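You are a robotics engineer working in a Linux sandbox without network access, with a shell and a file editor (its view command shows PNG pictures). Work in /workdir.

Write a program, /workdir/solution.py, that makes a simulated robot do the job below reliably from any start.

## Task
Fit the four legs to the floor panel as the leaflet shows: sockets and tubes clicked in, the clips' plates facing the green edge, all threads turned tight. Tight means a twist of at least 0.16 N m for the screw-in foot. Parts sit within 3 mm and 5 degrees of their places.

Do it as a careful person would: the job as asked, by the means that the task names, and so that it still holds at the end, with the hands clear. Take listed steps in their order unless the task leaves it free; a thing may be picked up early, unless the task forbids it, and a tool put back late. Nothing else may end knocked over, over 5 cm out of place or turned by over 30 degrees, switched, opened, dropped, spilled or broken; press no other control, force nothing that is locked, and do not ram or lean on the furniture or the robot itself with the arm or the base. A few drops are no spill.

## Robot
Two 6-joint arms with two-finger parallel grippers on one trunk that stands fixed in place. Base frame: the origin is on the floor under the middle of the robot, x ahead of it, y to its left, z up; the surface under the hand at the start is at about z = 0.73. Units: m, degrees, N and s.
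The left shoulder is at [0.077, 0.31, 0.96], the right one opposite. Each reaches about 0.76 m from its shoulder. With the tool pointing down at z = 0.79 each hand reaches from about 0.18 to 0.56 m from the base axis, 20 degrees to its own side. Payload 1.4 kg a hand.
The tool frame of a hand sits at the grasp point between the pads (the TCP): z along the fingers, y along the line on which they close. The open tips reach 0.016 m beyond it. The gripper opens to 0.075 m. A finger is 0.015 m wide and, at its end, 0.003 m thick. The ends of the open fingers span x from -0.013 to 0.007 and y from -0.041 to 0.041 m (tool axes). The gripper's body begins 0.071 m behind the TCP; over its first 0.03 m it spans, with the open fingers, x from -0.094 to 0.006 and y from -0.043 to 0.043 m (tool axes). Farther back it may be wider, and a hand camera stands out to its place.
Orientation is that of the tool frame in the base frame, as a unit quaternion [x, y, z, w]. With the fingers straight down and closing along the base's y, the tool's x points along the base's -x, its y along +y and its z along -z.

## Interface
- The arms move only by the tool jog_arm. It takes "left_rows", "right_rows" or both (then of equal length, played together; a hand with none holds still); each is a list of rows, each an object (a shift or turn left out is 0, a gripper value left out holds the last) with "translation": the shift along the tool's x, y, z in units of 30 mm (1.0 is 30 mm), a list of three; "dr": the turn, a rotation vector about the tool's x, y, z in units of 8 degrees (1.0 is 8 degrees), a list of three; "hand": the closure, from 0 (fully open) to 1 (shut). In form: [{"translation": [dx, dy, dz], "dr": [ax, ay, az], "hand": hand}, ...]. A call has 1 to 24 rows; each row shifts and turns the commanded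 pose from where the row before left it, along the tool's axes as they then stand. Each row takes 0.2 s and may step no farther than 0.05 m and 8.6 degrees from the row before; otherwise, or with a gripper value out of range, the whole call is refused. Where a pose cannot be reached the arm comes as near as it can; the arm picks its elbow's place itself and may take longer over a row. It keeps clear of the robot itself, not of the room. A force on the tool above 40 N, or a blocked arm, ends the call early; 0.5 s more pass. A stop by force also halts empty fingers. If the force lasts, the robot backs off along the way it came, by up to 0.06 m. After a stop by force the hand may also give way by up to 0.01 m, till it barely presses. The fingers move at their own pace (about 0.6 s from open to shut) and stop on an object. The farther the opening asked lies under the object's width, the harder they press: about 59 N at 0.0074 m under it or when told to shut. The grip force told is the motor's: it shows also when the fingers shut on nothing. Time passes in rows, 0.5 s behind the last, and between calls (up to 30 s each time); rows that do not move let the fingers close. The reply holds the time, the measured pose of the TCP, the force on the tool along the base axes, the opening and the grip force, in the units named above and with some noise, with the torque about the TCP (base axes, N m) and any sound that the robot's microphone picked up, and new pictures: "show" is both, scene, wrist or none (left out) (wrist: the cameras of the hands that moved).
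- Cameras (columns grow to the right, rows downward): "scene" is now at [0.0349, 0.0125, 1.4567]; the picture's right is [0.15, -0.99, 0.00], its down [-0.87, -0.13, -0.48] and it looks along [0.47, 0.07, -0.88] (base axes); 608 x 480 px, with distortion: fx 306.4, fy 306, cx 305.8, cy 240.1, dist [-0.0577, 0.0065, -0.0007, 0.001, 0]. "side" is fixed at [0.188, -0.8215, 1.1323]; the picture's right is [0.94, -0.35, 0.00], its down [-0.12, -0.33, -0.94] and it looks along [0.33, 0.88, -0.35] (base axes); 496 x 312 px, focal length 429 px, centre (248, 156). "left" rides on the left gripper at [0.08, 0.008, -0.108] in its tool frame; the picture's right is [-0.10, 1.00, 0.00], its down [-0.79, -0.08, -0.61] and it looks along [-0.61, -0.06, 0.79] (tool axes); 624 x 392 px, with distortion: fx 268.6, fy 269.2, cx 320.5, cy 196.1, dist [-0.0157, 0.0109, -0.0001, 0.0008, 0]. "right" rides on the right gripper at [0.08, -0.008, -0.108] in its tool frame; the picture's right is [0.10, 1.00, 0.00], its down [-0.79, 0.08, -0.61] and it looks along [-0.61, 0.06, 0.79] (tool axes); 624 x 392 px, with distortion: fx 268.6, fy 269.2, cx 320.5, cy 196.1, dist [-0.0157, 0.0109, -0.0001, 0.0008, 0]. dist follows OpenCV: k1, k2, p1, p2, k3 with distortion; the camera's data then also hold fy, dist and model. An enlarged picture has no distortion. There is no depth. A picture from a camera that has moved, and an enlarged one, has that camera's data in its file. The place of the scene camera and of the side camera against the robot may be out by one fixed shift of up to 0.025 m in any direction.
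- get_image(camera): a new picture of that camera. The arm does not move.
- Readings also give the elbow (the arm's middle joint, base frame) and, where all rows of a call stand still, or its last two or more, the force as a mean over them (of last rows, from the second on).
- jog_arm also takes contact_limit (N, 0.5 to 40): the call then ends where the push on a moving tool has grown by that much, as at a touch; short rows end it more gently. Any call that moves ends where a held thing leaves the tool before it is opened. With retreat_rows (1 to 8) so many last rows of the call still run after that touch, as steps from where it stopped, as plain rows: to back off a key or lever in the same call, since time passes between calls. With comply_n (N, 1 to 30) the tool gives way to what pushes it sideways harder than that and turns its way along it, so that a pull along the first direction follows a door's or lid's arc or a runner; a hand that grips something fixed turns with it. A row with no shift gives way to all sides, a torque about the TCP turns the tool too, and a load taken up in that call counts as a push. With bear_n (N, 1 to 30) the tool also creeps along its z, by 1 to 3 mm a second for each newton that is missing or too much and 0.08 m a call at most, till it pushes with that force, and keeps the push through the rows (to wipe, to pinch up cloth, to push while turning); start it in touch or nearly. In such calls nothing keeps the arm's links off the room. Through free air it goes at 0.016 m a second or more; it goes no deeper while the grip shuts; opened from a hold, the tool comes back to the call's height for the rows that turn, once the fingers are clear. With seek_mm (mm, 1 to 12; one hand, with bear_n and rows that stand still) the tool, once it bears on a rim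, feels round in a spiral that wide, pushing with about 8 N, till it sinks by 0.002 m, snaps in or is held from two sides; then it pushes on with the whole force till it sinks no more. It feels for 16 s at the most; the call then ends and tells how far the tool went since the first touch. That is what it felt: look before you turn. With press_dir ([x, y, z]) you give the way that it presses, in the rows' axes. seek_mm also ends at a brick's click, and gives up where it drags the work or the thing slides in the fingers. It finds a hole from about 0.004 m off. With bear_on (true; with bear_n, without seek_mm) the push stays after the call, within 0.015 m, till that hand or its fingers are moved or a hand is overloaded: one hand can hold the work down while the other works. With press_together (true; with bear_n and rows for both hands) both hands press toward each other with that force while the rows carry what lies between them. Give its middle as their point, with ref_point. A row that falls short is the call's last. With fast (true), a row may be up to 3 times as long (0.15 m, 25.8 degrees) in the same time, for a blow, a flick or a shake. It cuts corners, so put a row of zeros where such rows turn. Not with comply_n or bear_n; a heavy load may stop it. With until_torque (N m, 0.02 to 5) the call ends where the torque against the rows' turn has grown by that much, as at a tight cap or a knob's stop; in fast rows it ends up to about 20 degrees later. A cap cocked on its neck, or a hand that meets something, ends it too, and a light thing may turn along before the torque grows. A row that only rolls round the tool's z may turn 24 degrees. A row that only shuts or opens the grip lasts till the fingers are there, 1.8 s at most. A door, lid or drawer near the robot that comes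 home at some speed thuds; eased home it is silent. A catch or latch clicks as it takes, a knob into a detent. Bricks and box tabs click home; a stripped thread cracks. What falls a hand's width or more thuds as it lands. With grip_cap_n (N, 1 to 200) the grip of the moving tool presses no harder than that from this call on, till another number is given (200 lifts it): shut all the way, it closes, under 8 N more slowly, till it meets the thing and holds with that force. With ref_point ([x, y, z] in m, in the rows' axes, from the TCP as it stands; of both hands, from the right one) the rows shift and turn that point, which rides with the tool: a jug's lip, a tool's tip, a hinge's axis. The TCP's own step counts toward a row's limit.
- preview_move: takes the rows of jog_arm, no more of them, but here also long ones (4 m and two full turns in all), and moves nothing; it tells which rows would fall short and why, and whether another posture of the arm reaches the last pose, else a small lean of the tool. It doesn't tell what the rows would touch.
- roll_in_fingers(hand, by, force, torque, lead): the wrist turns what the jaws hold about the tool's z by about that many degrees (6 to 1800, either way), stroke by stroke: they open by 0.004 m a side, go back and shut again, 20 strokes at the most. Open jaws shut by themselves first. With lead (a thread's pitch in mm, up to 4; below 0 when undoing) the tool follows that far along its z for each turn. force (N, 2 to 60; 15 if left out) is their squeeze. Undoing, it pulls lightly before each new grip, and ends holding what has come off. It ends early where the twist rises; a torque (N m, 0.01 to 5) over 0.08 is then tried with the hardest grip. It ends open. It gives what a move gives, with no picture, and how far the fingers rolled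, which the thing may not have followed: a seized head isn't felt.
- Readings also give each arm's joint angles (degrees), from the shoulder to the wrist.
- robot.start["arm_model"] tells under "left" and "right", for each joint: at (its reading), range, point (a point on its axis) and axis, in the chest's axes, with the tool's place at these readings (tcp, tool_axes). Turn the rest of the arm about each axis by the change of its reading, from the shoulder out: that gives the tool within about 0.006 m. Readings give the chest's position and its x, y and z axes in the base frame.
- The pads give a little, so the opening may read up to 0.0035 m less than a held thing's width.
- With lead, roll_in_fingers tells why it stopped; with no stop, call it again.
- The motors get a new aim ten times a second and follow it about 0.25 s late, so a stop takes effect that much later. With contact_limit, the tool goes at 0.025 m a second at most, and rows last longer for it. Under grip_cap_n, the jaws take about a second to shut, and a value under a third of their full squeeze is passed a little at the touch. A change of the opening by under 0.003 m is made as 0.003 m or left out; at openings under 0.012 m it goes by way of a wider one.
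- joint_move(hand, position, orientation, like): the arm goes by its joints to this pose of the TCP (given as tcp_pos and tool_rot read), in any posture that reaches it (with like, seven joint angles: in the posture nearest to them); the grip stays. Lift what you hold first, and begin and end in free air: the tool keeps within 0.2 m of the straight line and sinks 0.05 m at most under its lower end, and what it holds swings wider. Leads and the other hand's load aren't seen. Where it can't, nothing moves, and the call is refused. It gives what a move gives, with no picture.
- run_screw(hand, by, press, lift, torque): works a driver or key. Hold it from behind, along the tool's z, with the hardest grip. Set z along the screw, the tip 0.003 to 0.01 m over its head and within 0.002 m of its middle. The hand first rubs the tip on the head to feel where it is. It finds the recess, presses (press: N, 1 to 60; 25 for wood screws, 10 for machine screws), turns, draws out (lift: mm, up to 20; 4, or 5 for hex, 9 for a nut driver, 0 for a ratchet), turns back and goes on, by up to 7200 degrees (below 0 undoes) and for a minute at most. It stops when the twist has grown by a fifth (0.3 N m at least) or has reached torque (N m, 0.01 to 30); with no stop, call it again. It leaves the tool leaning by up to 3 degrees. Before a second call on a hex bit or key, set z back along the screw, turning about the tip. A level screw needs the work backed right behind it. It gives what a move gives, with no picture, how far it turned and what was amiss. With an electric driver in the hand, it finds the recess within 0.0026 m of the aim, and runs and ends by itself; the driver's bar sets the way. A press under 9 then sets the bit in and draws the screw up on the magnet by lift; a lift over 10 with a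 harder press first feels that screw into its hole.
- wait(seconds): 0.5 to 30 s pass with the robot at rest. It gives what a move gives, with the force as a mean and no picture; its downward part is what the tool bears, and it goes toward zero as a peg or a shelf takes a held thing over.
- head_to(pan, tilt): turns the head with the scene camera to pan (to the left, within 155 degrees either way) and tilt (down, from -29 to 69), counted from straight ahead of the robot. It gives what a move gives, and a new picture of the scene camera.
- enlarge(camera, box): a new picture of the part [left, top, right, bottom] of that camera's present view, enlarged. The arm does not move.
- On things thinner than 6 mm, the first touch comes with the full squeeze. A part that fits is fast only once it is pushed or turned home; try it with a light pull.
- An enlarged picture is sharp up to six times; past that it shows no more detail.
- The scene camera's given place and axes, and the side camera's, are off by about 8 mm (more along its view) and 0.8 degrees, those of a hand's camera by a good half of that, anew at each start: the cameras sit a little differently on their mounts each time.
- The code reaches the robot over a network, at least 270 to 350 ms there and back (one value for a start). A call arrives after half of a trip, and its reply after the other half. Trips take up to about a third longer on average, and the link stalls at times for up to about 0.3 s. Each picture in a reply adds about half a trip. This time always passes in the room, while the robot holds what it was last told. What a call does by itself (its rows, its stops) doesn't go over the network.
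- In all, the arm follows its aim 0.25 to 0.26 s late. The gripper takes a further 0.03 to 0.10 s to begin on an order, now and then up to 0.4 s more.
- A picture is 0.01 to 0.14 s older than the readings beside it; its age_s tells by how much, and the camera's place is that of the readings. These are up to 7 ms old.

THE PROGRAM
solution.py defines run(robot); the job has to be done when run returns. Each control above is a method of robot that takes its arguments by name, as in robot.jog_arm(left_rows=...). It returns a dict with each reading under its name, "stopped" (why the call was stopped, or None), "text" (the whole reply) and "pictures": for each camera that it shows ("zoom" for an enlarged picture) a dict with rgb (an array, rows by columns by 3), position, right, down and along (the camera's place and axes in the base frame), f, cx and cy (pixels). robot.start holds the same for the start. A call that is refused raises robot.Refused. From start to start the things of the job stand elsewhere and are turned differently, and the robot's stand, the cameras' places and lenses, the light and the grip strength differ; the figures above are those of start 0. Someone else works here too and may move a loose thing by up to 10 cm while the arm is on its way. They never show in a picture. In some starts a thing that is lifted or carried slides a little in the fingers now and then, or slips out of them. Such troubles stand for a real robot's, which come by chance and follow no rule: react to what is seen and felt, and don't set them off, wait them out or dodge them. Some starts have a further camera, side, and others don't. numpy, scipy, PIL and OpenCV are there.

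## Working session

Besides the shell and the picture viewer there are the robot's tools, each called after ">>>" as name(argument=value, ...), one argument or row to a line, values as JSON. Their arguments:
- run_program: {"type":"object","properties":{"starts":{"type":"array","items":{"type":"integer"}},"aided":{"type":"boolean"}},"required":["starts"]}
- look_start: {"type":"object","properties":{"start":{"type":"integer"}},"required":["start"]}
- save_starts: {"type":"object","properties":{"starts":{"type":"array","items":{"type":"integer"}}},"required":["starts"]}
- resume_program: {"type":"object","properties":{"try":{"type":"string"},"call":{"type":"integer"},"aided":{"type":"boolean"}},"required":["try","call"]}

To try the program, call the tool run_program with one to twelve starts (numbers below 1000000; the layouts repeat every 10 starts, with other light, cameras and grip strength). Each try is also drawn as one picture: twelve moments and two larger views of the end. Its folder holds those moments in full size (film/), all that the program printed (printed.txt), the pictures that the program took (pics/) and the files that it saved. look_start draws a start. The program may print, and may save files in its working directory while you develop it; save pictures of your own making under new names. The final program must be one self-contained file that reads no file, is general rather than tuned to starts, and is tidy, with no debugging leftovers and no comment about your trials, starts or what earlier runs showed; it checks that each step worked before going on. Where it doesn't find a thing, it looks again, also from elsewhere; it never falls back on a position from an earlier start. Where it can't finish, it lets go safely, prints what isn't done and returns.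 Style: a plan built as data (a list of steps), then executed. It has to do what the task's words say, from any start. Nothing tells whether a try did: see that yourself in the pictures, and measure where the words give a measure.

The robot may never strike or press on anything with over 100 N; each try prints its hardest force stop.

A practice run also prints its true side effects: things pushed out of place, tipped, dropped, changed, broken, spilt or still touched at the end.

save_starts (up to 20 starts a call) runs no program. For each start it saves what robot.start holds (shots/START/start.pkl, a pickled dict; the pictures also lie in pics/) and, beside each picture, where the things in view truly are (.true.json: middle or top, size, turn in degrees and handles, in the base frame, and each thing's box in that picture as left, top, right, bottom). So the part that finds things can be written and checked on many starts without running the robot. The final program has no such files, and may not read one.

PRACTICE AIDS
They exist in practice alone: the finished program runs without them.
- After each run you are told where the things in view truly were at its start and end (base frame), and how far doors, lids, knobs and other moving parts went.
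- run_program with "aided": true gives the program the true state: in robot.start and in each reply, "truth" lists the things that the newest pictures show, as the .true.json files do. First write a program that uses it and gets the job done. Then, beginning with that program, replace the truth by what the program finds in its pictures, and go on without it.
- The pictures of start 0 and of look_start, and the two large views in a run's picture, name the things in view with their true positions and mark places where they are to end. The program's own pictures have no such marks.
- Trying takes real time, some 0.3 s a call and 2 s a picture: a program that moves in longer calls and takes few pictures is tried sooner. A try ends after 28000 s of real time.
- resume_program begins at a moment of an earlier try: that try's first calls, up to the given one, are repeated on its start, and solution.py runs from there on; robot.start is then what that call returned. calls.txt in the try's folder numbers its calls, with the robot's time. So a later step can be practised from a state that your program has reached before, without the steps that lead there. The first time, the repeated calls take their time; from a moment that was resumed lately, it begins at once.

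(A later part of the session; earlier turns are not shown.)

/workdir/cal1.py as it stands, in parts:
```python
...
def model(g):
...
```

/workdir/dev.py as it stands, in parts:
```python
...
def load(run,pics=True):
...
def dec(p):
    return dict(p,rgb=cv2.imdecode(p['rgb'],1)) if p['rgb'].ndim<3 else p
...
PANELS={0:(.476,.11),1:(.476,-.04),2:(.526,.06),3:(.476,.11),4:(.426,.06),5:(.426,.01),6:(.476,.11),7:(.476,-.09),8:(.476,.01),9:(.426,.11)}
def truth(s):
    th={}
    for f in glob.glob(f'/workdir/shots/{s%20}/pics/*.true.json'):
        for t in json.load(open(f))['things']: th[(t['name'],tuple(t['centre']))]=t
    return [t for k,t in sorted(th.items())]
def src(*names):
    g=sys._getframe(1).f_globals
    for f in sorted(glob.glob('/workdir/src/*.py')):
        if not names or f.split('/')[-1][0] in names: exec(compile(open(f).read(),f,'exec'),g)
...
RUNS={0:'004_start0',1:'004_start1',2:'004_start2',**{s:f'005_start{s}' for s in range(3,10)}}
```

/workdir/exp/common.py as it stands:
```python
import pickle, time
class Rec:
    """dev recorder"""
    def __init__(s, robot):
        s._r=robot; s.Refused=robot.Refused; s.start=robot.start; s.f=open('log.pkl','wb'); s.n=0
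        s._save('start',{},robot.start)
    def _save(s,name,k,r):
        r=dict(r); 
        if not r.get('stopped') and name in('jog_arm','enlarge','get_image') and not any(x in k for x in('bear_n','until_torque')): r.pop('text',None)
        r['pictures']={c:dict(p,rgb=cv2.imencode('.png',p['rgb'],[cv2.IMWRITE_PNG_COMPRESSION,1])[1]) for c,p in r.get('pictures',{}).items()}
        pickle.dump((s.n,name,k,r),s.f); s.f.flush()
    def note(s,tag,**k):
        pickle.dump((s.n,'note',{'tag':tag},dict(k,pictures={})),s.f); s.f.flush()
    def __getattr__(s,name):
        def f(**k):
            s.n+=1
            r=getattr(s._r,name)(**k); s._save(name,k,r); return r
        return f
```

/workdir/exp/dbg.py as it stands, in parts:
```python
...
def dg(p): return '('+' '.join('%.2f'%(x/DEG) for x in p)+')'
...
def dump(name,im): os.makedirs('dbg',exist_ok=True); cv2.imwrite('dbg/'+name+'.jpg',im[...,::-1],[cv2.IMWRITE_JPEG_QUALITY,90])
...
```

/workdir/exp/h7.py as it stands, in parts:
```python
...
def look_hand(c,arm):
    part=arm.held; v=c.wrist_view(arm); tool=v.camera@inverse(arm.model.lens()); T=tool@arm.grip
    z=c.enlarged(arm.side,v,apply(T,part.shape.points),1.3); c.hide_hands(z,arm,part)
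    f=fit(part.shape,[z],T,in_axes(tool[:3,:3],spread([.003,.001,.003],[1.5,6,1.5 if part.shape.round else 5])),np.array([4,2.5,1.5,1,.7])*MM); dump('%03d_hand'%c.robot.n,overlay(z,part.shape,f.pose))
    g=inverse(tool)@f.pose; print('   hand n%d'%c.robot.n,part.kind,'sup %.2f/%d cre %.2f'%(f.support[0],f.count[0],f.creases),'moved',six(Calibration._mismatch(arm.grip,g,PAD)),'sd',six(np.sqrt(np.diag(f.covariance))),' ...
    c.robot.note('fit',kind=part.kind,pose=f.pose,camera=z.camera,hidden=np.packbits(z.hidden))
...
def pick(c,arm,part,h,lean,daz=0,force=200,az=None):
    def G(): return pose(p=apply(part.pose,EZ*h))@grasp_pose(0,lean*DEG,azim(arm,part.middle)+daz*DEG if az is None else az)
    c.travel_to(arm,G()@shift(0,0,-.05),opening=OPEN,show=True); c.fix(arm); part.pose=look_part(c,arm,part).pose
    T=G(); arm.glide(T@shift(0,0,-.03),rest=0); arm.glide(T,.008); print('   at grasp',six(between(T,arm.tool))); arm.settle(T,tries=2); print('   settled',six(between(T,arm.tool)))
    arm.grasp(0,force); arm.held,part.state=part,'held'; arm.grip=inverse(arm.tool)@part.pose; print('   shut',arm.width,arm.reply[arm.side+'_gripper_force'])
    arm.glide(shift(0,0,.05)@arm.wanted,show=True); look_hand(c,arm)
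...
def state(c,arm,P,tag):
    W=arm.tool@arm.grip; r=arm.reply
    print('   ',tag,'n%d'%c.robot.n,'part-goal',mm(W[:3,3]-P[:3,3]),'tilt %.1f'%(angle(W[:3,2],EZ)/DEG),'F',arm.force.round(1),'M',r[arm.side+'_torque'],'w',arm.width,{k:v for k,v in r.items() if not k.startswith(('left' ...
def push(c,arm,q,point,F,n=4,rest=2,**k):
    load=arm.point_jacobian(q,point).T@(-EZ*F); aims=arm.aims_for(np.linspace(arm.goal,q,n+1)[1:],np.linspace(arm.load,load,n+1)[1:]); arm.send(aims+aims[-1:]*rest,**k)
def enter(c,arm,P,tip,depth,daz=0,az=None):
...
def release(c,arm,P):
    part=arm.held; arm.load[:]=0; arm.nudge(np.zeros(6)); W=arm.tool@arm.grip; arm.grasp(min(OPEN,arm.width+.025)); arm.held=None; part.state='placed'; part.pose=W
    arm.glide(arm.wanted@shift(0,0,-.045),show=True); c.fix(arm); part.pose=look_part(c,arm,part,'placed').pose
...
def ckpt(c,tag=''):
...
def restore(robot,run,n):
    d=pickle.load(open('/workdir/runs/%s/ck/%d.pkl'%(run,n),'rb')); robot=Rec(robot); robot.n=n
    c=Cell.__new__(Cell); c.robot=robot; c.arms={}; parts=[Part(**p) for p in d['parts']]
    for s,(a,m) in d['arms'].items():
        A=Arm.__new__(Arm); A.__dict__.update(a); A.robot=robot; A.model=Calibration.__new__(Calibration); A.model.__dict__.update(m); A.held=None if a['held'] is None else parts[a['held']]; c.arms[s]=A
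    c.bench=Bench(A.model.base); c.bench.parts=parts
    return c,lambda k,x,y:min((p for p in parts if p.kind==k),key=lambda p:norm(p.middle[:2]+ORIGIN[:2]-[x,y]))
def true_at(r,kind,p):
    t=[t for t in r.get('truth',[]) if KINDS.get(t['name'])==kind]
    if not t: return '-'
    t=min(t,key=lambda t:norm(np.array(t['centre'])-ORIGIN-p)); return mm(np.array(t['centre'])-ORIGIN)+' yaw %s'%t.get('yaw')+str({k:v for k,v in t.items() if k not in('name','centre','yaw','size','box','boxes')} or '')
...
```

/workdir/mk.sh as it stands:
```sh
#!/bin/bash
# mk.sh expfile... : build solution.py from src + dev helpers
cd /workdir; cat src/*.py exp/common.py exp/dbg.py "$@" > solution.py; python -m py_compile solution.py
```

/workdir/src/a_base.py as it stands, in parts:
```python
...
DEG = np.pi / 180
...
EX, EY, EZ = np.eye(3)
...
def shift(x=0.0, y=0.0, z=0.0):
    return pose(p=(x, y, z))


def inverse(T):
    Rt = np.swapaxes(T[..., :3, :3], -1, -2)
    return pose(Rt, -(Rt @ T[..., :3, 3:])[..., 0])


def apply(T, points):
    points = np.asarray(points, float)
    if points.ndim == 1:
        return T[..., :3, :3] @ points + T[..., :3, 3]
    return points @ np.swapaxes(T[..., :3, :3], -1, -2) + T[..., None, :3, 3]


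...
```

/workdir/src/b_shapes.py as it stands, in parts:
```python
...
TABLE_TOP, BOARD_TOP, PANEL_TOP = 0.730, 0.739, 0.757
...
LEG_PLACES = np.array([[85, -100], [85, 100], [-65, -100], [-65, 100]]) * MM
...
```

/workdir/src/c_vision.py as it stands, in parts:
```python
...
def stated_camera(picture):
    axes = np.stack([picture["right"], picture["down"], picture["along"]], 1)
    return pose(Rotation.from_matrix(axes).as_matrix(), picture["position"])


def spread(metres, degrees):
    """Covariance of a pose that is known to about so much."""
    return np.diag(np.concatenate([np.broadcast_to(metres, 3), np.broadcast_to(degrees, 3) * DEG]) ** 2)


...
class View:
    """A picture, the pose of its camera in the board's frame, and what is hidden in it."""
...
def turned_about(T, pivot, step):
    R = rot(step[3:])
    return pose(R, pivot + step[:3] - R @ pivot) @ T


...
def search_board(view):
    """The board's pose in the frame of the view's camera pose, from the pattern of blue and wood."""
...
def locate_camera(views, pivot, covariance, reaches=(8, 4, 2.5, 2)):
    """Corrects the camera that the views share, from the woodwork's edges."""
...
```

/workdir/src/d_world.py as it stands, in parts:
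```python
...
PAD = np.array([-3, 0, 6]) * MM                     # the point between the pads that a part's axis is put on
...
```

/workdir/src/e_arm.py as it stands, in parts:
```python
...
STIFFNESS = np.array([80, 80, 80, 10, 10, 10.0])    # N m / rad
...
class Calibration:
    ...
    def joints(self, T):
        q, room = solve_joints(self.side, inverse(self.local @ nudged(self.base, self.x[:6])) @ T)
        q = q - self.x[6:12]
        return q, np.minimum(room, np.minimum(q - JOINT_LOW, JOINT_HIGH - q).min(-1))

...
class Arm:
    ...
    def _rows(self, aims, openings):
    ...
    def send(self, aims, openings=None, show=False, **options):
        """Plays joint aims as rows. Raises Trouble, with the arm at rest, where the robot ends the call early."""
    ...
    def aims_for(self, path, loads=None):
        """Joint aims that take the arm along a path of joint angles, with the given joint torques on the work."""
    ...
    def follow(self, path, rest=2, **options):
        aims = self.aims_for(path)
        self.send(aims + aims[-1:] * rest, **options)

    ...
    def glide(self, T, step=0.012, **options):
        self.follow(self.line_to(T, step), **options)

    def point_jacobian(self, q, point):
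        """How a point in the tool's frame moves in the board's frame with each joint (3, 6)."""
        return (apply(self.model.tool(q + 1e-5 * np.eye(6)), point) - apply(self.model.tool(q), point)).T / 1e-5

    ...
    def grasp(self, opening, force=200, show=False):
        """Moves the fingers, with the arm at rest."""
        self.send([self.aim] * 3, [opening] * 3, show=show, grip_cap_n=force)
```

View /workdir/v/a.png

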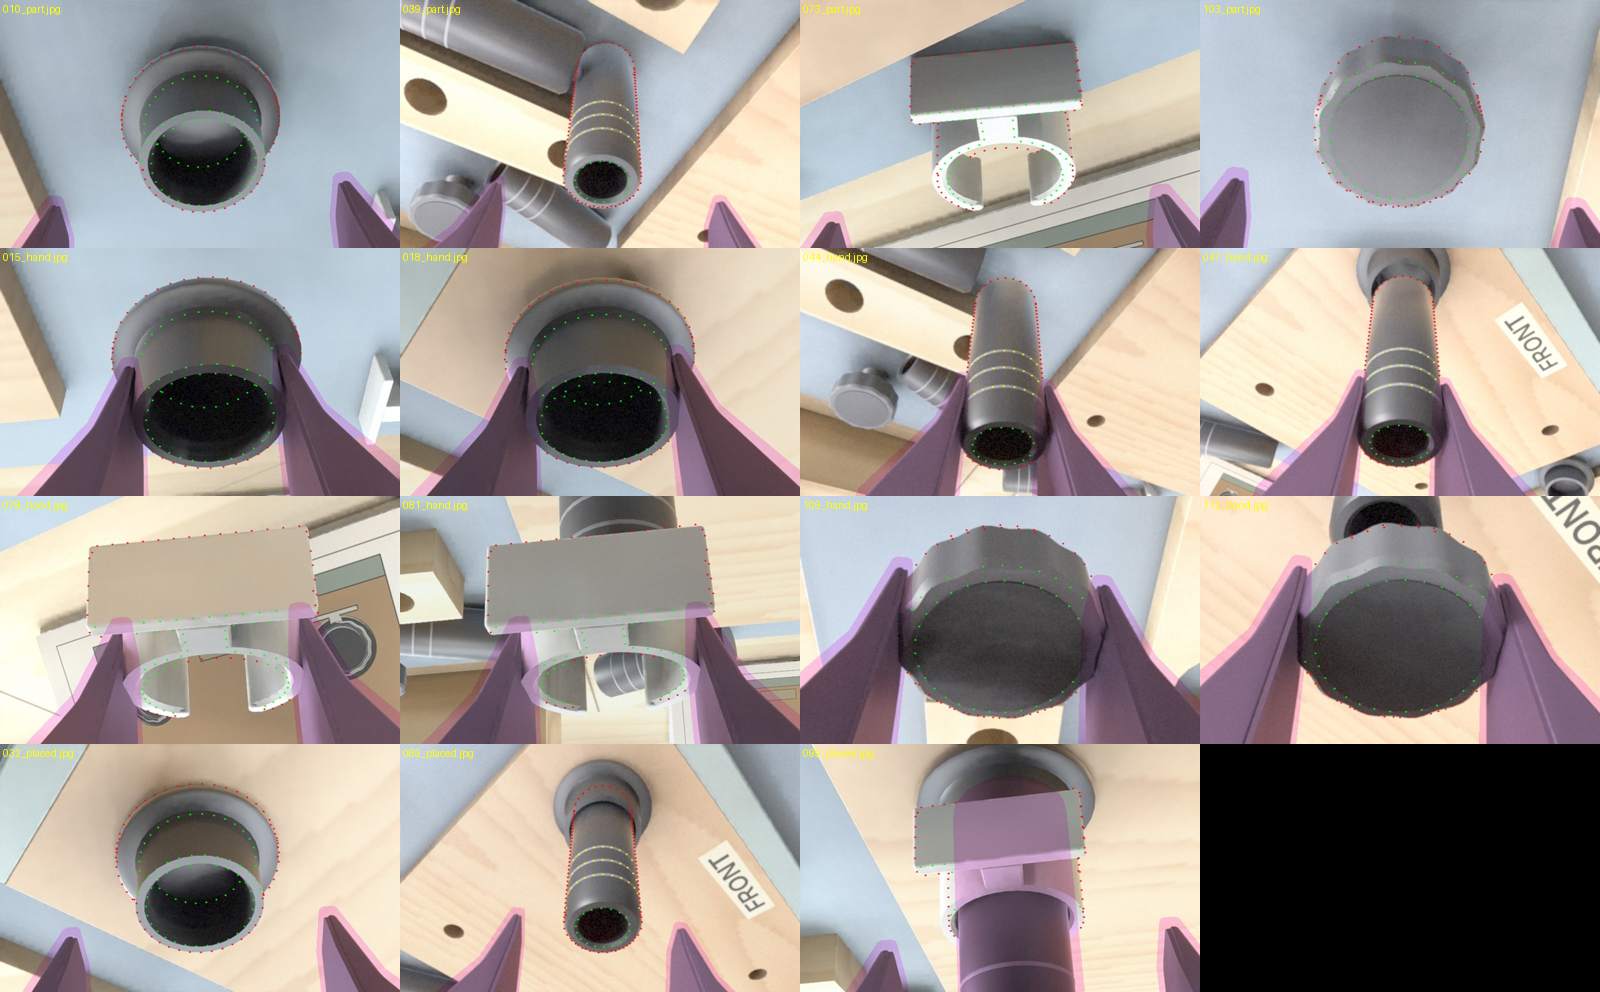

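```bash
cd /workdir
cat > exp/e9.py <<'E'
def about(c,T,a,dz=0): return shift(0,0,dz)@turned_about(T,c,np.r_[0,0,0,0,0,a])
def run(robot):
    c,near=restore(robot,'013_start4',124); L,R=c.arms.values(); A=np.r_[LEG_PLACES[2],.865]
    def st(tag):
        r=R.reply; print(tag,'n%d t%.0f'%(c.robot.n,r['time']),'q6 %.1f err %s'%(R.q[5]/DEG,dg(R.aim-R.q)),'z %.1f'%(apply(R.tool,PAD)[2]*1e3),'Fz %.1f Mz %.2f'%(R.force[2],r['right_torque'][2]),'w',R.width,r.get('heard',''),true_at(r,'foot',A)[20:].replace("'foot_top_z'",''))
    def arc(a,dz=0,step=8,**k):
        T=R.wanted; n=int(abs(a)/step)+1; q,room=R.model.joints(np.array([about(A,T,a*DEG*t,dz*t) for t in np.arange(1,n+1)/n])); assert room.min()>0,dg(q[-1]); R.follow(q,**k)
    R.glide(shift(0,0,.006)@R.wanted,show=True); st('start')
    R.grasp(.058); arc(90); 
    for i in range(12):
        R.grasp(0,40,show=True); st('shut')
        for j in range(4):
            arc(-30,-.00025,show=True); st('  turn')
            if abs(R.aim-R.q)[5]>1.6*DEG: break
        else:
            R.grasp(.058); arc(120); continue
        break
    R.grasp(.058); arc(40); ckpt(c,'near tight'); R.grasp(0,200,show=True); st('shut')
    for j in range(40):
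        arc(-1.5,show=True); st('  turn')
E
./mk.sh exp/h7.py exp/e9.py
```

```text
(no output)
```

>>> resume_program(
  try="013_start4",
  call=124,
  aided=true,
)

```text
start 4: the program ran to its end; ended at 483 s after 107 calls; force stops 0; side effects: unit foot is still touched; picture: runs/014_start4/film.png
truly, at the start (base frame, m): plinth clip middle [0.579, 0.376, 0.748], turned -3.0 degrees; plinth clip middle [0.609, 0.092, 0.748], turned -115.0 degrees; leg socket middle [0.28, 0.289, 0.758], turned 148.0 degrees; leg tube middle [0.439, -0.163, 0.786], turned -69.0 degrees; screw-in foot middle [0.564, -0.216, 0.758], turned 175.0 degrees; leg socket middle [0.504, 0.279, 0.757], turned -49.0 degrees; leg tube middle [0.439, -0.229, 0.755], turned -177.0 degrees; screw-in foot middle [0.301, -0.326, 0.758], turned -169.0 degrees; leg socket middle [0.386, 0.253, 0.758], turned -159.0 degrees; leg tube middle [0.541, -0.152, 0.755], turned 160.0 degrees; screw-in foot middle [0.244, -0.101, 0.758], turned -155.0 degrees; leg socket middle [0.386, 0.496, 0.757], turned -66.0 degrees; leg tube middle [0.604, -0.025, 0.755], turned -155.0 degrees; screw-in foot middle [0.489, -0.447, 0.749], turned 24.0 degrees; unit floor panel middle [0.426, 0.06, 0.748], turned -90.0 degrees; leg kit board middle [0.425, 0.06, 0.747], turned -90.0 degrees
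truly, at the end (base frame, m): plinth clip middle [0.579, 0.375, 0.748], turned -3.0 degrees; plinth clip middle [0.359, -0.025, 0.793], turned -111.0 degrees; leg socket middle [0.28, 0.289, 0.758], turned 148.0 degrees; leg tube middle [0.366, -0.028, 0.809], turned -70.0 degrees; screw-in foot middle [0.565, -0.217, 0.759], turned -178.0 degrees; leg socket middle [0.366, -0.027, 0.765], turned -117.0 degrees; leg tube middle [0.44, -0.229, 0.755], turned -178.0 degrees; screw-in foot middle [0.365, -0.029, 0.854], turned -158.0 degrees; leg socket middle [0.386, 0.254, 0.758], turned -157.0 degrees; leg tube middle [0.531, -0.193, 0.755], turned 170.0 degrees; screw-in foot middle [0.244, -0.101, 0.758], turned -155.0 degrees; leg socket middle [0.386, 0.496, 0.757], turned -66.0 degrees; leg tube middle [0.651, -0.006, 0.746], turned -171.0 degrees; screw-in foot middle [0.489, -0.447, 0.749], turned 24.0 degrees; leg kit board middle [0.425, 0.06, 0.747], turned -90.0 degrees; unit floor panel middle [0.463, 0.043, 0.75], turned -111.0 degrees
138.0{'tilt': 0, : [0.834, 0.873]}
  turn n214 t456 q6 15.8 err (-1.05 -1.62 0.92 -0.55 0.02 8.22) z 860.8 Fz 0.5 Mz 1.32 w 0.0455  yaw -138.0{'tilt': 0, : [0.834, 0.873]}
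  turn n215 t458 q6 17.5 err (-1.16 -1.72 1.02 -0.55 0.20 7.89) z 860.5 Fz -0.4 Mz 1.22 w 0.0455  yaw -140.0{'tilt': 0, : [0.834, 0.873]}
  turn n216 t459 q6 19.3 err (-1.24 -1.40 0.60 -0.04 0.19 7.46) z 860.7 Fz 0.7 Mz 1.26 w 0.0455  yaw -142.0{'tilt': 0, : [0.834, 0.873]}
  turn n217 t461 q6 20.4 err (-1.31 -1.44 0.68 -0.05 0.29 7.73) z 860.7 Fz -0.4 Mz 1.23 w 0.0455  yaw -143.0{'tilt': 0, : [0.834, 0.873]}
  turn n218 t462 q6 22.5 err (-1.46 -1.51 0.81 -0.15 0.29 7.01) z 860.7 Fz -0.8 Mz 1.17 w 0.0455  yaw -145.0{'tilt': 0, : [0.834, 0.873]}
  turn n219 t464 q6 23.9 err (-1.48 -1.65 1.04 -0.26 0.41 6.98) z 860.7 Fz -0.5 Mz 1.17 w 0.0455  yaw -146.0{'tilt': 0, : [0.834, 0.873]}
  turn n220 t465 q6 25.3 err (-1.51 -1.77 1.20 -0.27 0.53 6.96) z 860.6 Fz -0.3 Mz 1.20 w 0.0455  yaw -148.0{'tilt': 0, : [0.834, 0.873]}
  turn n221 t467 q6 26.3 err (-1.59 -1.91 1.44 -0.38 0.56 7.33) z 860.6 Fz -0.2 Mz 1.25 w 0.0455  yaw -149.0{'tilt': 0, : [0.834, 0.873]}
  turn n222 t469 q6 28.7 err (-1.41 -1.49 0.86 0.11 0.59 6.31) z 860.9 Fz 0.5 Mz 1.05 w 0.0455  yaw -151.0{'tilt': 0, : [0.834, 0.873]}
  turn n223 t470 q6 29.8 err (-1.38 -1.44 0.79 0.19 0.66 6.59) z 860.8 Fz 0.4 Mz 1.11 w 0.0455  yaw -152.0{'tilt': 0, : [0.834, 0.873]}
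  turn n224 t472 q6 30.9 err (-1.38 -1.50 0.81 0.17 0.57 6.88) z 860.5 Fz 0.3 Mz 1.16 w 0.0455  yaw -154.0{'tilt': 0, : [0.834, 0.873]}
  turn n225 t473 q6 31.8 err (-1.42 -1.64 1.05 0.05 0.58 7.36) z 860.5 Fz 0.6 Mz 1.20 w 0.0455  yaw -154.0{'tilt': 0, : [0.834, 0.873]}
  turn n226 t475 q6 32.4 err (-1.52 -1.70 1.17 0.03 0.49 8.15) z 860.5 Fz 0.8 Mz 1.36 w 0.0455  yaw -155.0{'tilt': 0, : [0.834, 0.873]}
  turn n227 t477 q6 32.6 err (-1.60 -1.73 1.20 0.10 0.50 9.34) z 860.4 Fz -0.0 Mz 1.60 w 0.0455  yaw -155.0{'tilt': 0, : [0.834, 0.873]}
  turn n228 t478 q6 33.7 err (-1.66 -1.81 1.43 0.38 0.51 9.63) z 860.6 Fz 0.6 Mz 1.68 w 0.0455  yaw -156.0{'tilt': 0, : [0.834, 0.873]}
  turn n229 t480 q6 34.9 err (-1.78 -1.92 1.71 0.65 0.42 9.83) z 860.8 Fz 0.8 Mz 1.72 w 0.0457  yaw -157.0{'tilt': 1, : [0.834, 0.874]}
  turn n230 t481 q6 36.1 err (-1.89 -1.80 1.65 1.12 0.34 10.02) z 861.1 Fz 0.7 Mz 1.77 w 0.0457  yaw -158.0{'tilt': 1, : [0.834, 0.874]}
  turn n231 t483 q6 37.4 err (-1.97 -1.75 1.62 1.68 0.25 10.12) z 861.1 Fz 0.7 Mz 1.80 w 0.0457  yaw -158.0{'tilt': 1, : [0.834, 0.874]}
```

```bash
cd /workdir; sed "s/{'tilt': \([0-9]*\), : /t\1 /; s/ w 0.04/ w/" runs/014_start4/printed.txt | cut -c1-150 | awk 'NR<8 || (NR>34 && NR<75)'
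```

```text
start n125 t259 q6 1.5 err (-0.18 -1.17 -0.37 0.06 -0.36 -0.80) z 874.0 Fz -1.7 Mz -0.08 w55   yaw -123.0t0 [0.843, 0.882]}
shut n128 t266 q6 -82.6 err (0.37 -1.53 0.71 -0.62 0.66 -0.34) z 868.8 Fz 0.1 Mz -0.07 w55   yaw -122.0t0 [0.844, 0.883]}
  turn n129 t269 q6 -53.9 err (-0.29 0.99 -1.07 0.52 -0.69 0.84) z 867.2 Fz -1.2 Mz 0.08 w55   yaw -151.0t0 [0.843, 0.882]}
  turn n130 t271 q6 -26.3 err (-0.37 1.10 -1.19 0.48 -0.71 0.93) z 867.0 Fz -1.2 Mz 0.05 w55   yaw 179.0t0 [0.843, 0.882]}
  turn n131 t273 q6 1.0 err (-0.43 0.65 -0.11 -0.77 -0.56 0.80) z 866.5 Fz -0.2 Mz 0.07 w55   yaw 149.0t0 [0.843, 0.882]}
  turn n132 t275 q6 28.2 err (-0.43 -1.38 0.16 -0.33 0.15 0.84) z 867.5 Fz -0.4 Mz 0.11 w55   yaw 119.0t0 [0.842, 0.881]}
shut n135 t284 q6 -82.6 err (0.34 -1.60 0.46 -0.32 0.66 -0.34) z 866.3 Fz -0.1 Mz 0.01 w55   yaw 119.0t0 [0.842, 0.881]}
  turn n173 t376 q6 0.8 err (-0.20 0.53 -0.15 -0.86 -0.06 1.01) z 859.6 Fz 0.0 Mz 0.08 w6   yaw 152.0t0 [0.837, 0.876]}
  turn n174 t379 q6 28.1 err (-0.25 -1.80 0.56 -0.62 0.65 0.94) z 860.6 Fz -0.1 Mz 0.07 w6   yaw 122.0t0 [0.836, 0.875]}
shut n177 t387 q6 -82.9 err (0.73 -1.63 0.73 -0.63 1.06 -0.02) z 861.1 Fz 0.2 Mz -0.07 w6   yaw 122.0t0 [0.836, 0.875]}
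  turn n178 t389 q6 -54.3 err (0.03 0.89 -1.01 0.33 -0.49 1.25) z 859.7 Fz -0.2 Mz 0.06 w6   yaw 92.0t0 [0.836, 0.875]}
  turn n179 t391 q6 -26.6 err (-0.18 0.68 -0.66 -0.20 -0.51 1.24) z 859.7 Fz 0.0 Mz 0.05 w6   yaw 62.0t0 [0.836, 0.875]}
  turn n180 t394 q6 0.8 err (-0.14 0.51 0.01 -1.16 -0.06 1.01) z 859.2 Fz 0.4 Mz 0.10 w6   yaw 32.0t0 [0.836, 0.875]}
  turn n181 t396 q6 27.7 err (-0.25 -2.19 1.26 -1.42 0.85 1.35) z 860.2 Fz 0.0 Mz 0.11 w6   yaw 2.0t0 [0.835, 0.874]}
shut n184 t404 q6 -82.9 err (0.64 -1.54 0.48 -0.33 0.96 -0.02) z 859.6 Fz -0.1 Mz -0.02 w6   yaw 2.0t0 [0.835, 0.874]}
  turn n185 t406 q6 -54.2 err (-0.02 0.93 -1.11 0.53 -0.49 1.15) z 858.5 Fz -0.1 Mz 0.08 w6   yaw -27.0t0 [0.835, 0.874]}
  turn n186 t409 q6 -26.6 err (-0.26 0.75 -0.85 0.10 -0.61 1.24) z 858.3 Fz -0.3 Mz 0.07 w6   yaw -57.0t0 [0.835, 0.874]}
  turn n187 t411 q6 0.6 err (-0.22 0.50 -0.00 -1.05 -0.26 1.22) z 858.0 Fz 0.0 Mz 0.11 w6   yaw -87.0t0 [0.835, 0.874]}
  turn n188 t413 q6 27.1 err (-0.33 -2.34 1.47 -1.51 0.65 1.95) z 859.0 Fz -0.3 Mz 0.15 w6   yaw -117.0t0 [0.834, 0.873]}
CHECKPOINT 190 near tight
shut n191 t419 q6 -8.0 err (0.35 -0.55 0.65 0.01 0.71 -0.32) z 860.5 Fz -0.1 Mz -0.08 w62   yaw -116.0t0 [0.834, 0.873]}
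  turn n192 t421 q6 -7.4 err (-0.14 0.15 -0.01 0.00 0.51 1.54) z 860.1 Fz 0.1 Mz 0.17 w62   yaw -117.0t0 [0.834, 0.873]}
  turn n193 t422 q6 -6.3 err (-0.14 0.62 -0.40 -0.07 0.52 1.79) z 859.9 Fz -0.1 Mz 0.18 w62   yaw -118.0t0 [0.834, 0.873]}
  turn n194 t424 q6 -5.0 err (-0.13 0.93 -0.61 -0.21 0.44 1.85) z 859.8 Fz 0.2 Mz 0.21 w6   yaw -119.0t0 [0.834, 0.873]}
  turn n195 t426 q6 -3.6 err (-0.12 0.90 -0.55 -0.52 0.36 1.80) z 859.6 Fz 0.1 Mz 0.21 w6   yaw -121.0t0 [0.834, 0.873]}
  turn n196 t427 q6 -2.6 err (-0.14 0.82 -0.38 -0.79 0.39 2.16) z 859.9 Fz 1.0 Mz 0.27 w6   yaw -122.0t0 [0.834, 0.873]}
  turn n197 t429 q6 -1.4 err (-0.14 0.46 0.03 -0.88 0.33 2.31) z 860.0 Fz 0.7 Mz 0.26 w6   yaw -123.0t0 [0.834, 0.873]}
  turn n198 t430 q6 0.0 err (-0.13 -0.08 0.62 -0.91 0.28 2.27) z 860.2 Fz 1.8 Mz 0.24 w6   yaw -125.0t0 [0.834, 0.873]}
  turn n199 t432 q6 1.3 err (-0.19 -0.83 1.05 -0.95 0.14 2.32) z 860.5 Fz 0.3 Mz 0.25 w6   yaw -126.0t0 [0.834, 0.873]}
  turn n200 t434 q6 2.6 err (-0.23 -1.79 1.13 -0.99 -0.00 2.38) z 860.9 Fz 0.2 Mz 0.30 w6   yaw -127.0t0 [0.834, 0.873]}
  turn n201 t435 q6 3.9 err (-0.23 -1.70 0.97 -0.83 -0.03 2.43) z 860.9 Fz 0.7 Mz 0.34 w6   yaw -129.0t0 [0.834, 0.873]}
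  turn n202 t437 q6 5.0 err (-0.18 -1.68 0.91 -0.78 0.15 2.69) z 860.8 Fz -0.9 Mz 0.33 w6   yaw -130.0t0 [0.834, 0.873]}
  turn n203 t438 q6 6.2 err (-0.30 -1.71 0.99 -0.83 -0.06 2.85) z 860.8 Fz -0.2 Mz 0.38 w6   yaw -131.0t0 [0.834, 0.873]}
  turn n204 t440 q6 7.7 err (-0.24 -1.76 1.06 -0.89 0.03 2.71) z 860.8 Fz -0.0 Mz 0.38 w6   yaw -133.0t0 [0.834, 0.873]}
  turn n205 t442 q6 9.0 err (-0.23 -1.82 1.14 -0.95 0.03 2.76) z 860.8 Fz -1.3 Mz 0.33 w6   yaw -134.0t0 [0.834, 0.873]}
  turn n206 t443 q6 10.4 err (-0.23 -1.83 1.15 -1.01 0.05 2.72) z 860.8 Fz 0.1 Mz 0.35 w6   yaw -136.0t0 [0.834, 0.873]}
  turn n207 t445 q6 11.7 err (-0.28 -1.56 0.73 -0.68 -0.04 2.78) z 860.8 Fz -0.9 Mz 0.40 w6   yaw -137.0t0 [0.834, 0.873]}
  turn n208 t446 q6 11.9 err (-0.37 -1.59 0.76 -0.65 -0.01 3.94) z 860.7 Fz -1.9 Mz 0.59 w6   yaw -137.0t0 [0.834, 0.873]}
  turn n209 t448 q6 12.1 err (-0.48 -1.67 0.93 -0.72 0.03 5.10) z 860.8 Fz -2.2 Mz 0.80 w6   yaw -137.0t0 [0.834, 0.873]}
  turn n210 t450 q6 12.3 err (-0.59 -1.76 1.08 -0.80 0.07 6.27) z 860.7 Fz -1.2 Mz 0.93 w6   yaw -137.0t0 [0.834, 0.873]}
  turn n211 t451 q6 12.5 err (-0.70 -1.80 1.15 -0.79 0.12 7.43) z 860.7 Fz -0.8 Mz 1.16 w6   yaw -137.0t0 [0.834, 0.873]}
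  turn n212 t453 q6 13.8 err (-0.82 -1.72 1.06 -0.77 -0.02 7.49) z 860.8 Fz 0.6 Mz 1.19 w55   yaw -137.0t0 [0.834, 0.873]}
  turn n213 t454 q6 14.6 err (-0.94 -1.79 1.17 -0.86 0.04 8.06) z 860.8 Fz -0.3 Mz 1.27 w55   yaw -138.0t0 [0.834, 0.873]}
  turn n214 t456 q6 15.8 err (-1.05 -1.62 0.92 -0.55 0.02 8.22) z 860.8 Fz 0.5 Mz 1.32 w55  yaw -138.0t0 [0.834, 0.873]}
  turn n215 t458 q6 17.5 err (-1.16 -1.72 1.02 -0.55 0.20 7.89) z 860.5 Fz -0.4 Mz 1.22 w55  yaw -140.0t0 [0.834, 0.873]}
  turn n216 t459 q6 19.3 err (-1.24 -1.40 0.60 -0.04 0.19 7.46) z 860.7 Fz 0.7 Mz 1.26 w55  yaw -142.0t0 [0.834, 0.873]}
  turn n217 t461 q6 20.4 err (-1.31 -1.44 0.68 -0.05 0.29 7.73) z 860.7 Fz -0.4 Mz 1.23 w55  yaw -143.0t0 [0.834, 0.873]}
```

```bash
cd /workdir
cat > exp/e10.py <<'E'
def run(robot):
    c,near=restore(robot,'013_start4',37); L,R=c.arms.values(); P=shift(*LEG_PLACES[2],PANEL_TOP+.004)
    part=near('tube',.439,-.163)
    pick(c,R,part,.075,33); q,point=enter(c,R,P,0,.022); ckpt(c,'touch')
    push(c,R,q,point,6); state(c,R,P,'F6')
    unitload=R.point_jacobian(q,point).T@-EZ; print('deg/N',dg(unitload/STIFFNESS*10)); base=9*DEG/abs(unitload/STIFFNESS).max(); print('static',base)
    push(c,R,q,point,base*.8); state(c,R,P,'base')
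    for F,hold in((20,1),(23,1),(26,1),(26,2),(30,1),(30,2),(34,1),(34,2),(34,3),(38,2)):
        aims=R.aims_for([q]*(hold+3),[unitload*F]*hold+[unitload*base*.8]*3)
        print('rows',len(R._rows(aims,[0]*len(aims))))
        try: R.send(aims,show=True)
        except Trouble as e: print(e); break
        state(c,R,P,'pulse %d x%d'%(F,hold)); print('        true',true_at(R.reply,'tube',P[:3,3]))
    push(c,R,q,point,0,show=True); state(c,R,P,'F0'); look_hand(c,R); release(c,R,P)
E
./mk.sh exp/h7.py exp/e10.py
```

```text
(no output)
```

>>> resume_program(
  try="013_start4",
  call=37,
  aided=true,
)

```text
start 4: the program ran to its end; ended at 156 s after 35 calls; force stops 0; side effects: none; picture: runs/015_start4/film.png
truly, at the start (base frame, m): plinth clip middle [0.579, 0.376, 0.748], turned -3.0 degrees; plinth clip middle [0.609, 0.092, 0.748], turned -115.0 degrees; leg socket middle [0.28, 0.289, 0.758], turned 148.0 degrees; leg tube middle [0.439, -0.163, 0.786], turned -69.0 degrees; screw-in foot middle [0.564, -0.216, 0.758], turned 175.0 degrees; leg socket middle [0.504, 0.279, 0.757], turned -49.0 degrees; leg tube middle [0.439, -0.229, 0.755], turned -177.0 degrees; screw-in foot middle [0.301, -0.326, 0.758], turned -169.0 degrees; leg socket middle [0.386, 0.253, 0.758], turned -159.0 degrees; leg tube middle [0.541, -0.152, 0.755], turned 160.0 degrees; screw-in foot middle [0.244, -0.101, 0.758], turned -155.0 degrees; leg socket middle [0.386, 0.496, 0.757], turned -66.0 degrees; leg tube middle [0.604, -0.025, 0.755], turned -155.0 degrees; screw-in foot middle [0.489, -0.447, 0.749], turned 24.0 degrees; unit floor panel middle [0.426, 0.06, 0.748], turned -90.0 degrees; leg kit board middle [0.425, 0.06,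 0.747], turned -90.0 degrees
truly, at the end (base frame, m): plinth clip middle [0.579, 0.376, 0.748], turned -3.0 degrees; plinth clip middle [0.609, 0.092, 0.748], turned -115.0 degrees; leg socket middle [0.28, 0.289, 0.758], turned 148.0 degrees; leg tube middle [0.36, -0.04, 0.809], turned -48.0 degrees; screw-in foot middle [0.564, -0.216, 0.758], turned 175.0 degrees; leg socket middle [0.36, -0.04, 0.765], turned -95.0 degrees; leg tube middle [0.44, -0.229, 0.755], turned -178.0 degrees; screw-in foot middle [0.301, -0.326, 0.758], turned -169.0 degrees; leg socket middle [0.386, 0.253, 0.758], turned -159.0 degrees; leg tube middle [0.541, -0.152, 0.755], turned 159.0 degrees; screw-in foot middle [0.244, -0.101, 0.758], turned -155.0 degrees; leg socket middle [0.386, 0.496, 0.757], turned -66.0 degrees; leg tube middle [0.604, -0.025, 0.755], turned -155.0 degrees; screw-in foot middle [0.489, -0.447, 0.749], turned 24.0 degrees; leg kit board middle [0.425, 0.06, 0.747], turned -90.0 degrees; unit floor panel middle [0.426, 0.06, 0.748], turned -90.0 degrees
truly, parts that move: way bar (green end pushed in: it drives in; red: o slides from -5 (shut) to 5 (open) mm: 5 at the start, 5 to 5 on the way, 5 at the end
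56 part-goal (-4.5 -2.2 -2.5) tilt 0.7 F [-2.  -0.4 14.5] M [-0.08, 0.06, -0.04] w 0.031 
rows 4
    pulse 20 x1 n57 part-goal (-4.9 -2.7 -2.5) tilt 0.7 F [-2.1 -0.5 14.4] M [-0.06, 0.03, -0.05] w 0.031 
        true (-66.0 -101.0 810.0) yaw -48.0{'tilt': 2, 'foot_top_z': [0.761, 0.858]}
rows 6
    pulse 23 x1 n58 part-goal (-3.6 -1.2 -3.7) tilt 0.6 F [-1.7 -0.4 13.3] M [-0.13, 0.09, -0.04] w 0.031 {'heard': 'snap'}
        true (-65.0 -100.0 809.0) yaw -48.0{'tilt': 0, 'foot_top_z': [0.761, 0.856]}
rows 6
    pulse 26 x1 n59 part-goal (-3.7 -1.2 -3.8) tilt 0.9 F [-3.7 -2.  12.7] M [0.05, -0.12, -0.01] w 0.031 
        true (-65.0 -100.0 809.0) yaw -48.0{'tilt': 0, 'foot_top_z': [0.761, 0.856]}
rows 7
    pulse 26 x2 n60 part-goal (-3.6 -0.9 -3.5) tilt 1.1 F [-1.4  0.6 14.4] M [-0.04, -0.11, -0.09] w 0.031 
        true (-65.0 -100.0 809.0) yaw -47.0{'tilt': 0, 'foot_top_z': [0.761, 0.856]}
rows 8
    pulse 30 x1 n61 part-goal (-3.9 -1.2 -3.5) tilt 1.1 F [-0.9  0.5 13.1] M [-0.07, -0.06, -0.11] w 0.031 
        true (-65.0 -100.0 809.0) yaw -47.0{'tilt': 0, 'foot_top_z': [0.761, 0.856]}
rows 9
    pulse 30 x2 n62 part-goal (-3.5 -1.1 -3.6) tilt 1.1 F [-1.1  1.7 14.5] M [-0.13, -0.01, -0.12] w 0.031 
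        true (-65.0 -100.0 809.0) yaw -47.0{'tilt': 0, 'foot_top_z': [0.761, 0.856]}
rows 8
    pulse 34 x1 n63 part-goal (-3.3 -0.2 -3.7) tilt 0.8 F [ 0.3  1.7 15.6] M [-0.31, 0.2, -0.04] w 0.031 
        true (-65.0 -100.0 809.0) yaw -48.0{'tilt': 0, 'foot_top_z': [0.761, 0.856]}
rows 9
    pulse 34 x2 n64 part-goal (-3.7 -0.5 -3.9) tilt 0.8 F [-0.8  0.  13.6] M [-0.07, 0.01, -0.06] w 0.031 
        true (-65.0 -100.0 809.0) yaw -48.0{'tilt': 0, 'foot_top_z': [0.761, 0.856]}
rows 10
    pulse 34 x3 n65 part-goal (-3.8 0.5 -4.1) tilt 0.8 F [-2.8 -2.4 14.9] M [-0.03, -0.09, 0.05] w 0.031 
        true (-65.0 -100.0 809.0) yaw -48.0{'tilt': 0, 'foot_top_z': [0.761, 0.856]}
rows 11
    pulse 38 x2 n66 part-goal (-3.4 0.5 -4.0) tilt 0.8 F [-2.6 -1.9 15.5] M [0.01, -0.02, -0.02] w 0.031 
        true (-65.0 -100.0 809.0) yaw -48.0{'tilt': 0, 'foot_top_z': [0.761, 0.856]}
    F0 n67 part-goal (-0.4 1.3 -1.2) tilt 0.8 F [-2.4 -1.7  4.7] M [-0.07, -0.09, 0.03] w 0.031 
   hand n68 tube sup 0.66/107 cre 0.87 moved (0.1 -0.1 -0.8 mm, -0.3 1.1 0.2 deg) sd (0.3 0.2 0.1 mm, 0.3 0.2 1.5 deg) w 0.031
  fix n71 t155 sup 0.68/313 surprise (0.9 -0.8 -0.1 mm, 0.1 0.1 0.3 deg)
   placed n72 tube sup 0.74 cre 0.69 moved (1.3 1.3 -0.4 mm, -0.2 -1.4 -0.0 deg) at (-64.8 -98.3 760.5)
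```

```bash
cd /workdir
export OMP_NUM_THREADS=1 OPENBLAS_NUM_THREADS=1; mkdir -p data && cat > t.py <<'E'
from dev import *
src('a','b','c')
import time
for s in range(10):
    L=load(RUNS[s],False); S=[dec(r['pictures']['scene']) for n,nm,k,r in L if nm=='head_to'][-1]
    Z=[dec(r['pictures']['zoom']) for n,nm,k,r in L if nm=='enlarge' and k['camera']=='scene']
    v=View(S,stated_camera(S)); O=search_board(v); v.camera=inverse(O)@v.camera
    locate_camera([v],np.array([0,0,.75]),spread(.02,2),(5,3,2))
    pickle.dump((S,Z,v.camera),open(f'data/tiles{s}.pkl','wb'))
    print(s,[ (round(z['f']),round(z['cx']),round(z['cy'])) for z in Z[:3]],Z[0]['rgb'].shape, np.round(np.array(Z[0]['along'])-S['along'],4), sorted(Z[0].keys()) if s==0 else '')
    print('   ',' '.join('%s(%d,%d,%d t%s)'%(t['name'].split()[-1][:2],*(np.array(t['centre'])*1e3-[PANELS[s][0]*1e3-1,PANELS[s][1]*1e3,0]),t.get('tilt')) for t in truth(s) if 'panel' not in t['name'] and 'board' not in t['name']))
E
python t.py
```

```text
0 [(1429, -484, 39), (1489, -91, 35), (1502, 336, 40)] (480, 608, 3) [0. 0. 0.] ['age_s', 'along', 'cx', 'cy', 'down', 'f', 'position', 'rgb', 'right']
    so(-162,360,758 t26) so(-51,202,758 t10) so(-32,437,757 t0) so(77,225,757 t0) tu(-164,-364,755 t90) tu(-164,-116,755 t90) tu(-5,-470,753 t101) tu(-1,-333,786 t0) cl(65,301,748 t0) cl(73,415,748 t0) fo(-183,-217,758 t0) fo(6,-261,760 t34) fo(132,-398,758 t0) fo(140,-268,758 t0)
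1 [(1432, -486, 39), (1492, -91, 37), (1500, 336, 41)] (480, 608, 3) [0. 0. 0.] 
    so(-177,352,757 t0) so(-131,433,757 t0) so(-114,198,758 t26) so(34,412,757 t0) tu(-85,-394,755 t90) tu(10,-216,755 t90) tu(106,-441,755 t90) tu(168,-328,755 t90) cl(53,206,748 t0) cl(118,388,748 t0) fo(-154,-373,758 t0) fo(-43,-294,758 t0) fo(-12,-433,759 t8) fo(158,-237,758 t0)
2 [(1434, -486, 42), (1486, -89, 39), (1497, 334, 45)] (480, 608, 3) [0. 0. 0.] 
    so(-180,356,757 t0) so(-99,189,758 t26) so(-26,401,758 t6) so(3,192,758 t26) tu(-166,62,755 t90) tu(-144,-361,755 t90) tu(-128,-409,755 t90) tu(136,-351,755 t90) cl(111,337,748 t0) cl(182,269,748 t0) fo(-181,-182,758 t0) fo(-31,-471,749 t0) fo(5,-232,760 t33) fo(92,-416,762 t2)
3 [(1344, -519, 46), (1418, -130, 36), (1436, 308, 35)] (480, 608, 3) [ 0.     -0.0001  0.0001] 
    so(-141,348,758 t13) so(-95,250,760 t0) so(-13,197,758 t26) so(-5,340,760 t0) tu(-180,-72,755 t90) tu(-176,-211,755 t90) tu(-76,-446,755 t90) tu(119,-269,755 t90) cl(-84,422,748 t0) cl(102,384,748 t0) fo(-153,-379,758 t0) fo(-73,-384,758 t0) fo(-5,-215,758 t0) fo(146,-400,758 t0)
4 [(1358, -529, 42), (1414, -129, 36), (1428, 306, 36)] (480, 608, 3) [0.     0.     0.0001] 
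    so(-145,229,758 t26) so(-39,193,758 t26) so(-39,436,757 t0) so(79,219,757 t0) tu(14,-289,755 t90) tu(14,-223,786 t0) tu(116,-212,755 t90) tu(179,-85,755 t90) cl(154,316,748 t0) cl(184,32,748 t0) fo(-181,-161,758 t0) fo(-124,-386,758 t0) fo(64,-507,749 t180) fo(139,-276,758 t0)
5 [(1353, -524, 45), (1413, -127, 37), (1428, 308, 37)] (480, 608, 3) [ 0.     -0.0001  0.0001] 
    so(-174,282,757 t0) so(-146,402,758 t26) so(41,203,758 t26) so(117,222,757 t0) tu(-186,-280,755 t90) tu(13,-215,755 t90) tu(22,-451,755 t90) tu(134,-426,755 t90) cl(-4,427,748 t0) cl(133,412,748 t0) fo(-162,-356,758 t0) fo(-74,-358,757 t56) fo(-45,-452,758 t0) fo(173,-301,758 t0)
6 [(1350, -524, 44), (1415, -131, 35), (1422, 308, 34)] (480, 608, 3) [0. 0. 0.] 
    so(-186,120,757 t0) so(-179,229,757 t0) so(-96,429,757 t0) so(155,365,757 t0) tu(-176,-213,755 t90) tu(-94,-433,755 t90) tu(121,-276,755 t90) tu(161,-380,755 t90) cl(71,414,748 t0) cl(186,78,748 t0) fo(-170,-383,758 t0) fo(-20,-535,749 t180) fo(13,-333,757 t55) fo(101,-476,750 t63)
7 [(1356, -528, 41), (1411, -127, 33), (1432, 308, 32)] (480, 608, 3) [0.     0.0001 0.    ] 
    so(-176,399,757 t0) so(-158,308,758 t5) so(-27,430,757 t0) so(73,257,757 t0) tu(-121,-361,755 t90) tu(-47,-444,755 t90) tu(3,-326,786 t0) tu(159,-392,755 t90) cl(92,410,748 t0) cl(183,237,748 t0) fo(-167,-298,758 t0) fo(-165,-216,758 t0) fo(89,-444,758 t0) fo(132,-246,758 t0)
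8 [(1341, -520, 40), (1419, -131, 33), (1427, 306, 34)] (480, 608, 3) [-0.0001  0.      0.    ] 
    so(-173,193,757 t0) so(-160,269,757 t0) so(70,425,757 t0) so(174,331,757 t0) tu(-173,-104,755 t90) tu(-169,7,755 t90) tu(13,-310,755 t90) tu(79,-439,755 t90) cl(89,343,748 t0) cl(150,209,748 t0) fo(-100,-394,758 t0) fo(6,-522,749 t180) fo(60,-225,762 t0) fo(141,-299,758 t0)
9 [(1349, -522, 44), (1410, -127, 38), (1435, 308, 35)] (480, 608, 3) [ 0.     -0.0001  0.0001] 
    sc(255,-311,831 t1) sc(254,-228,889 t0) so(-156,345,758 t26) so(-6,403,757 t0) so(48,317,758 t26) so(147,240,757 t0) tu(-187,-140,755 t90) tu(80,-477,752 t99) tu(117,-374,755 t90) tu(129,-296,755 t90) cl(-176,205,748 t0) cl(140,343,748 t0) fo(-148,-352,758 t0) fo(-58,-459,758 t0) fo(-3,-324,758 t0) fo(173,-217,758 t0)
```

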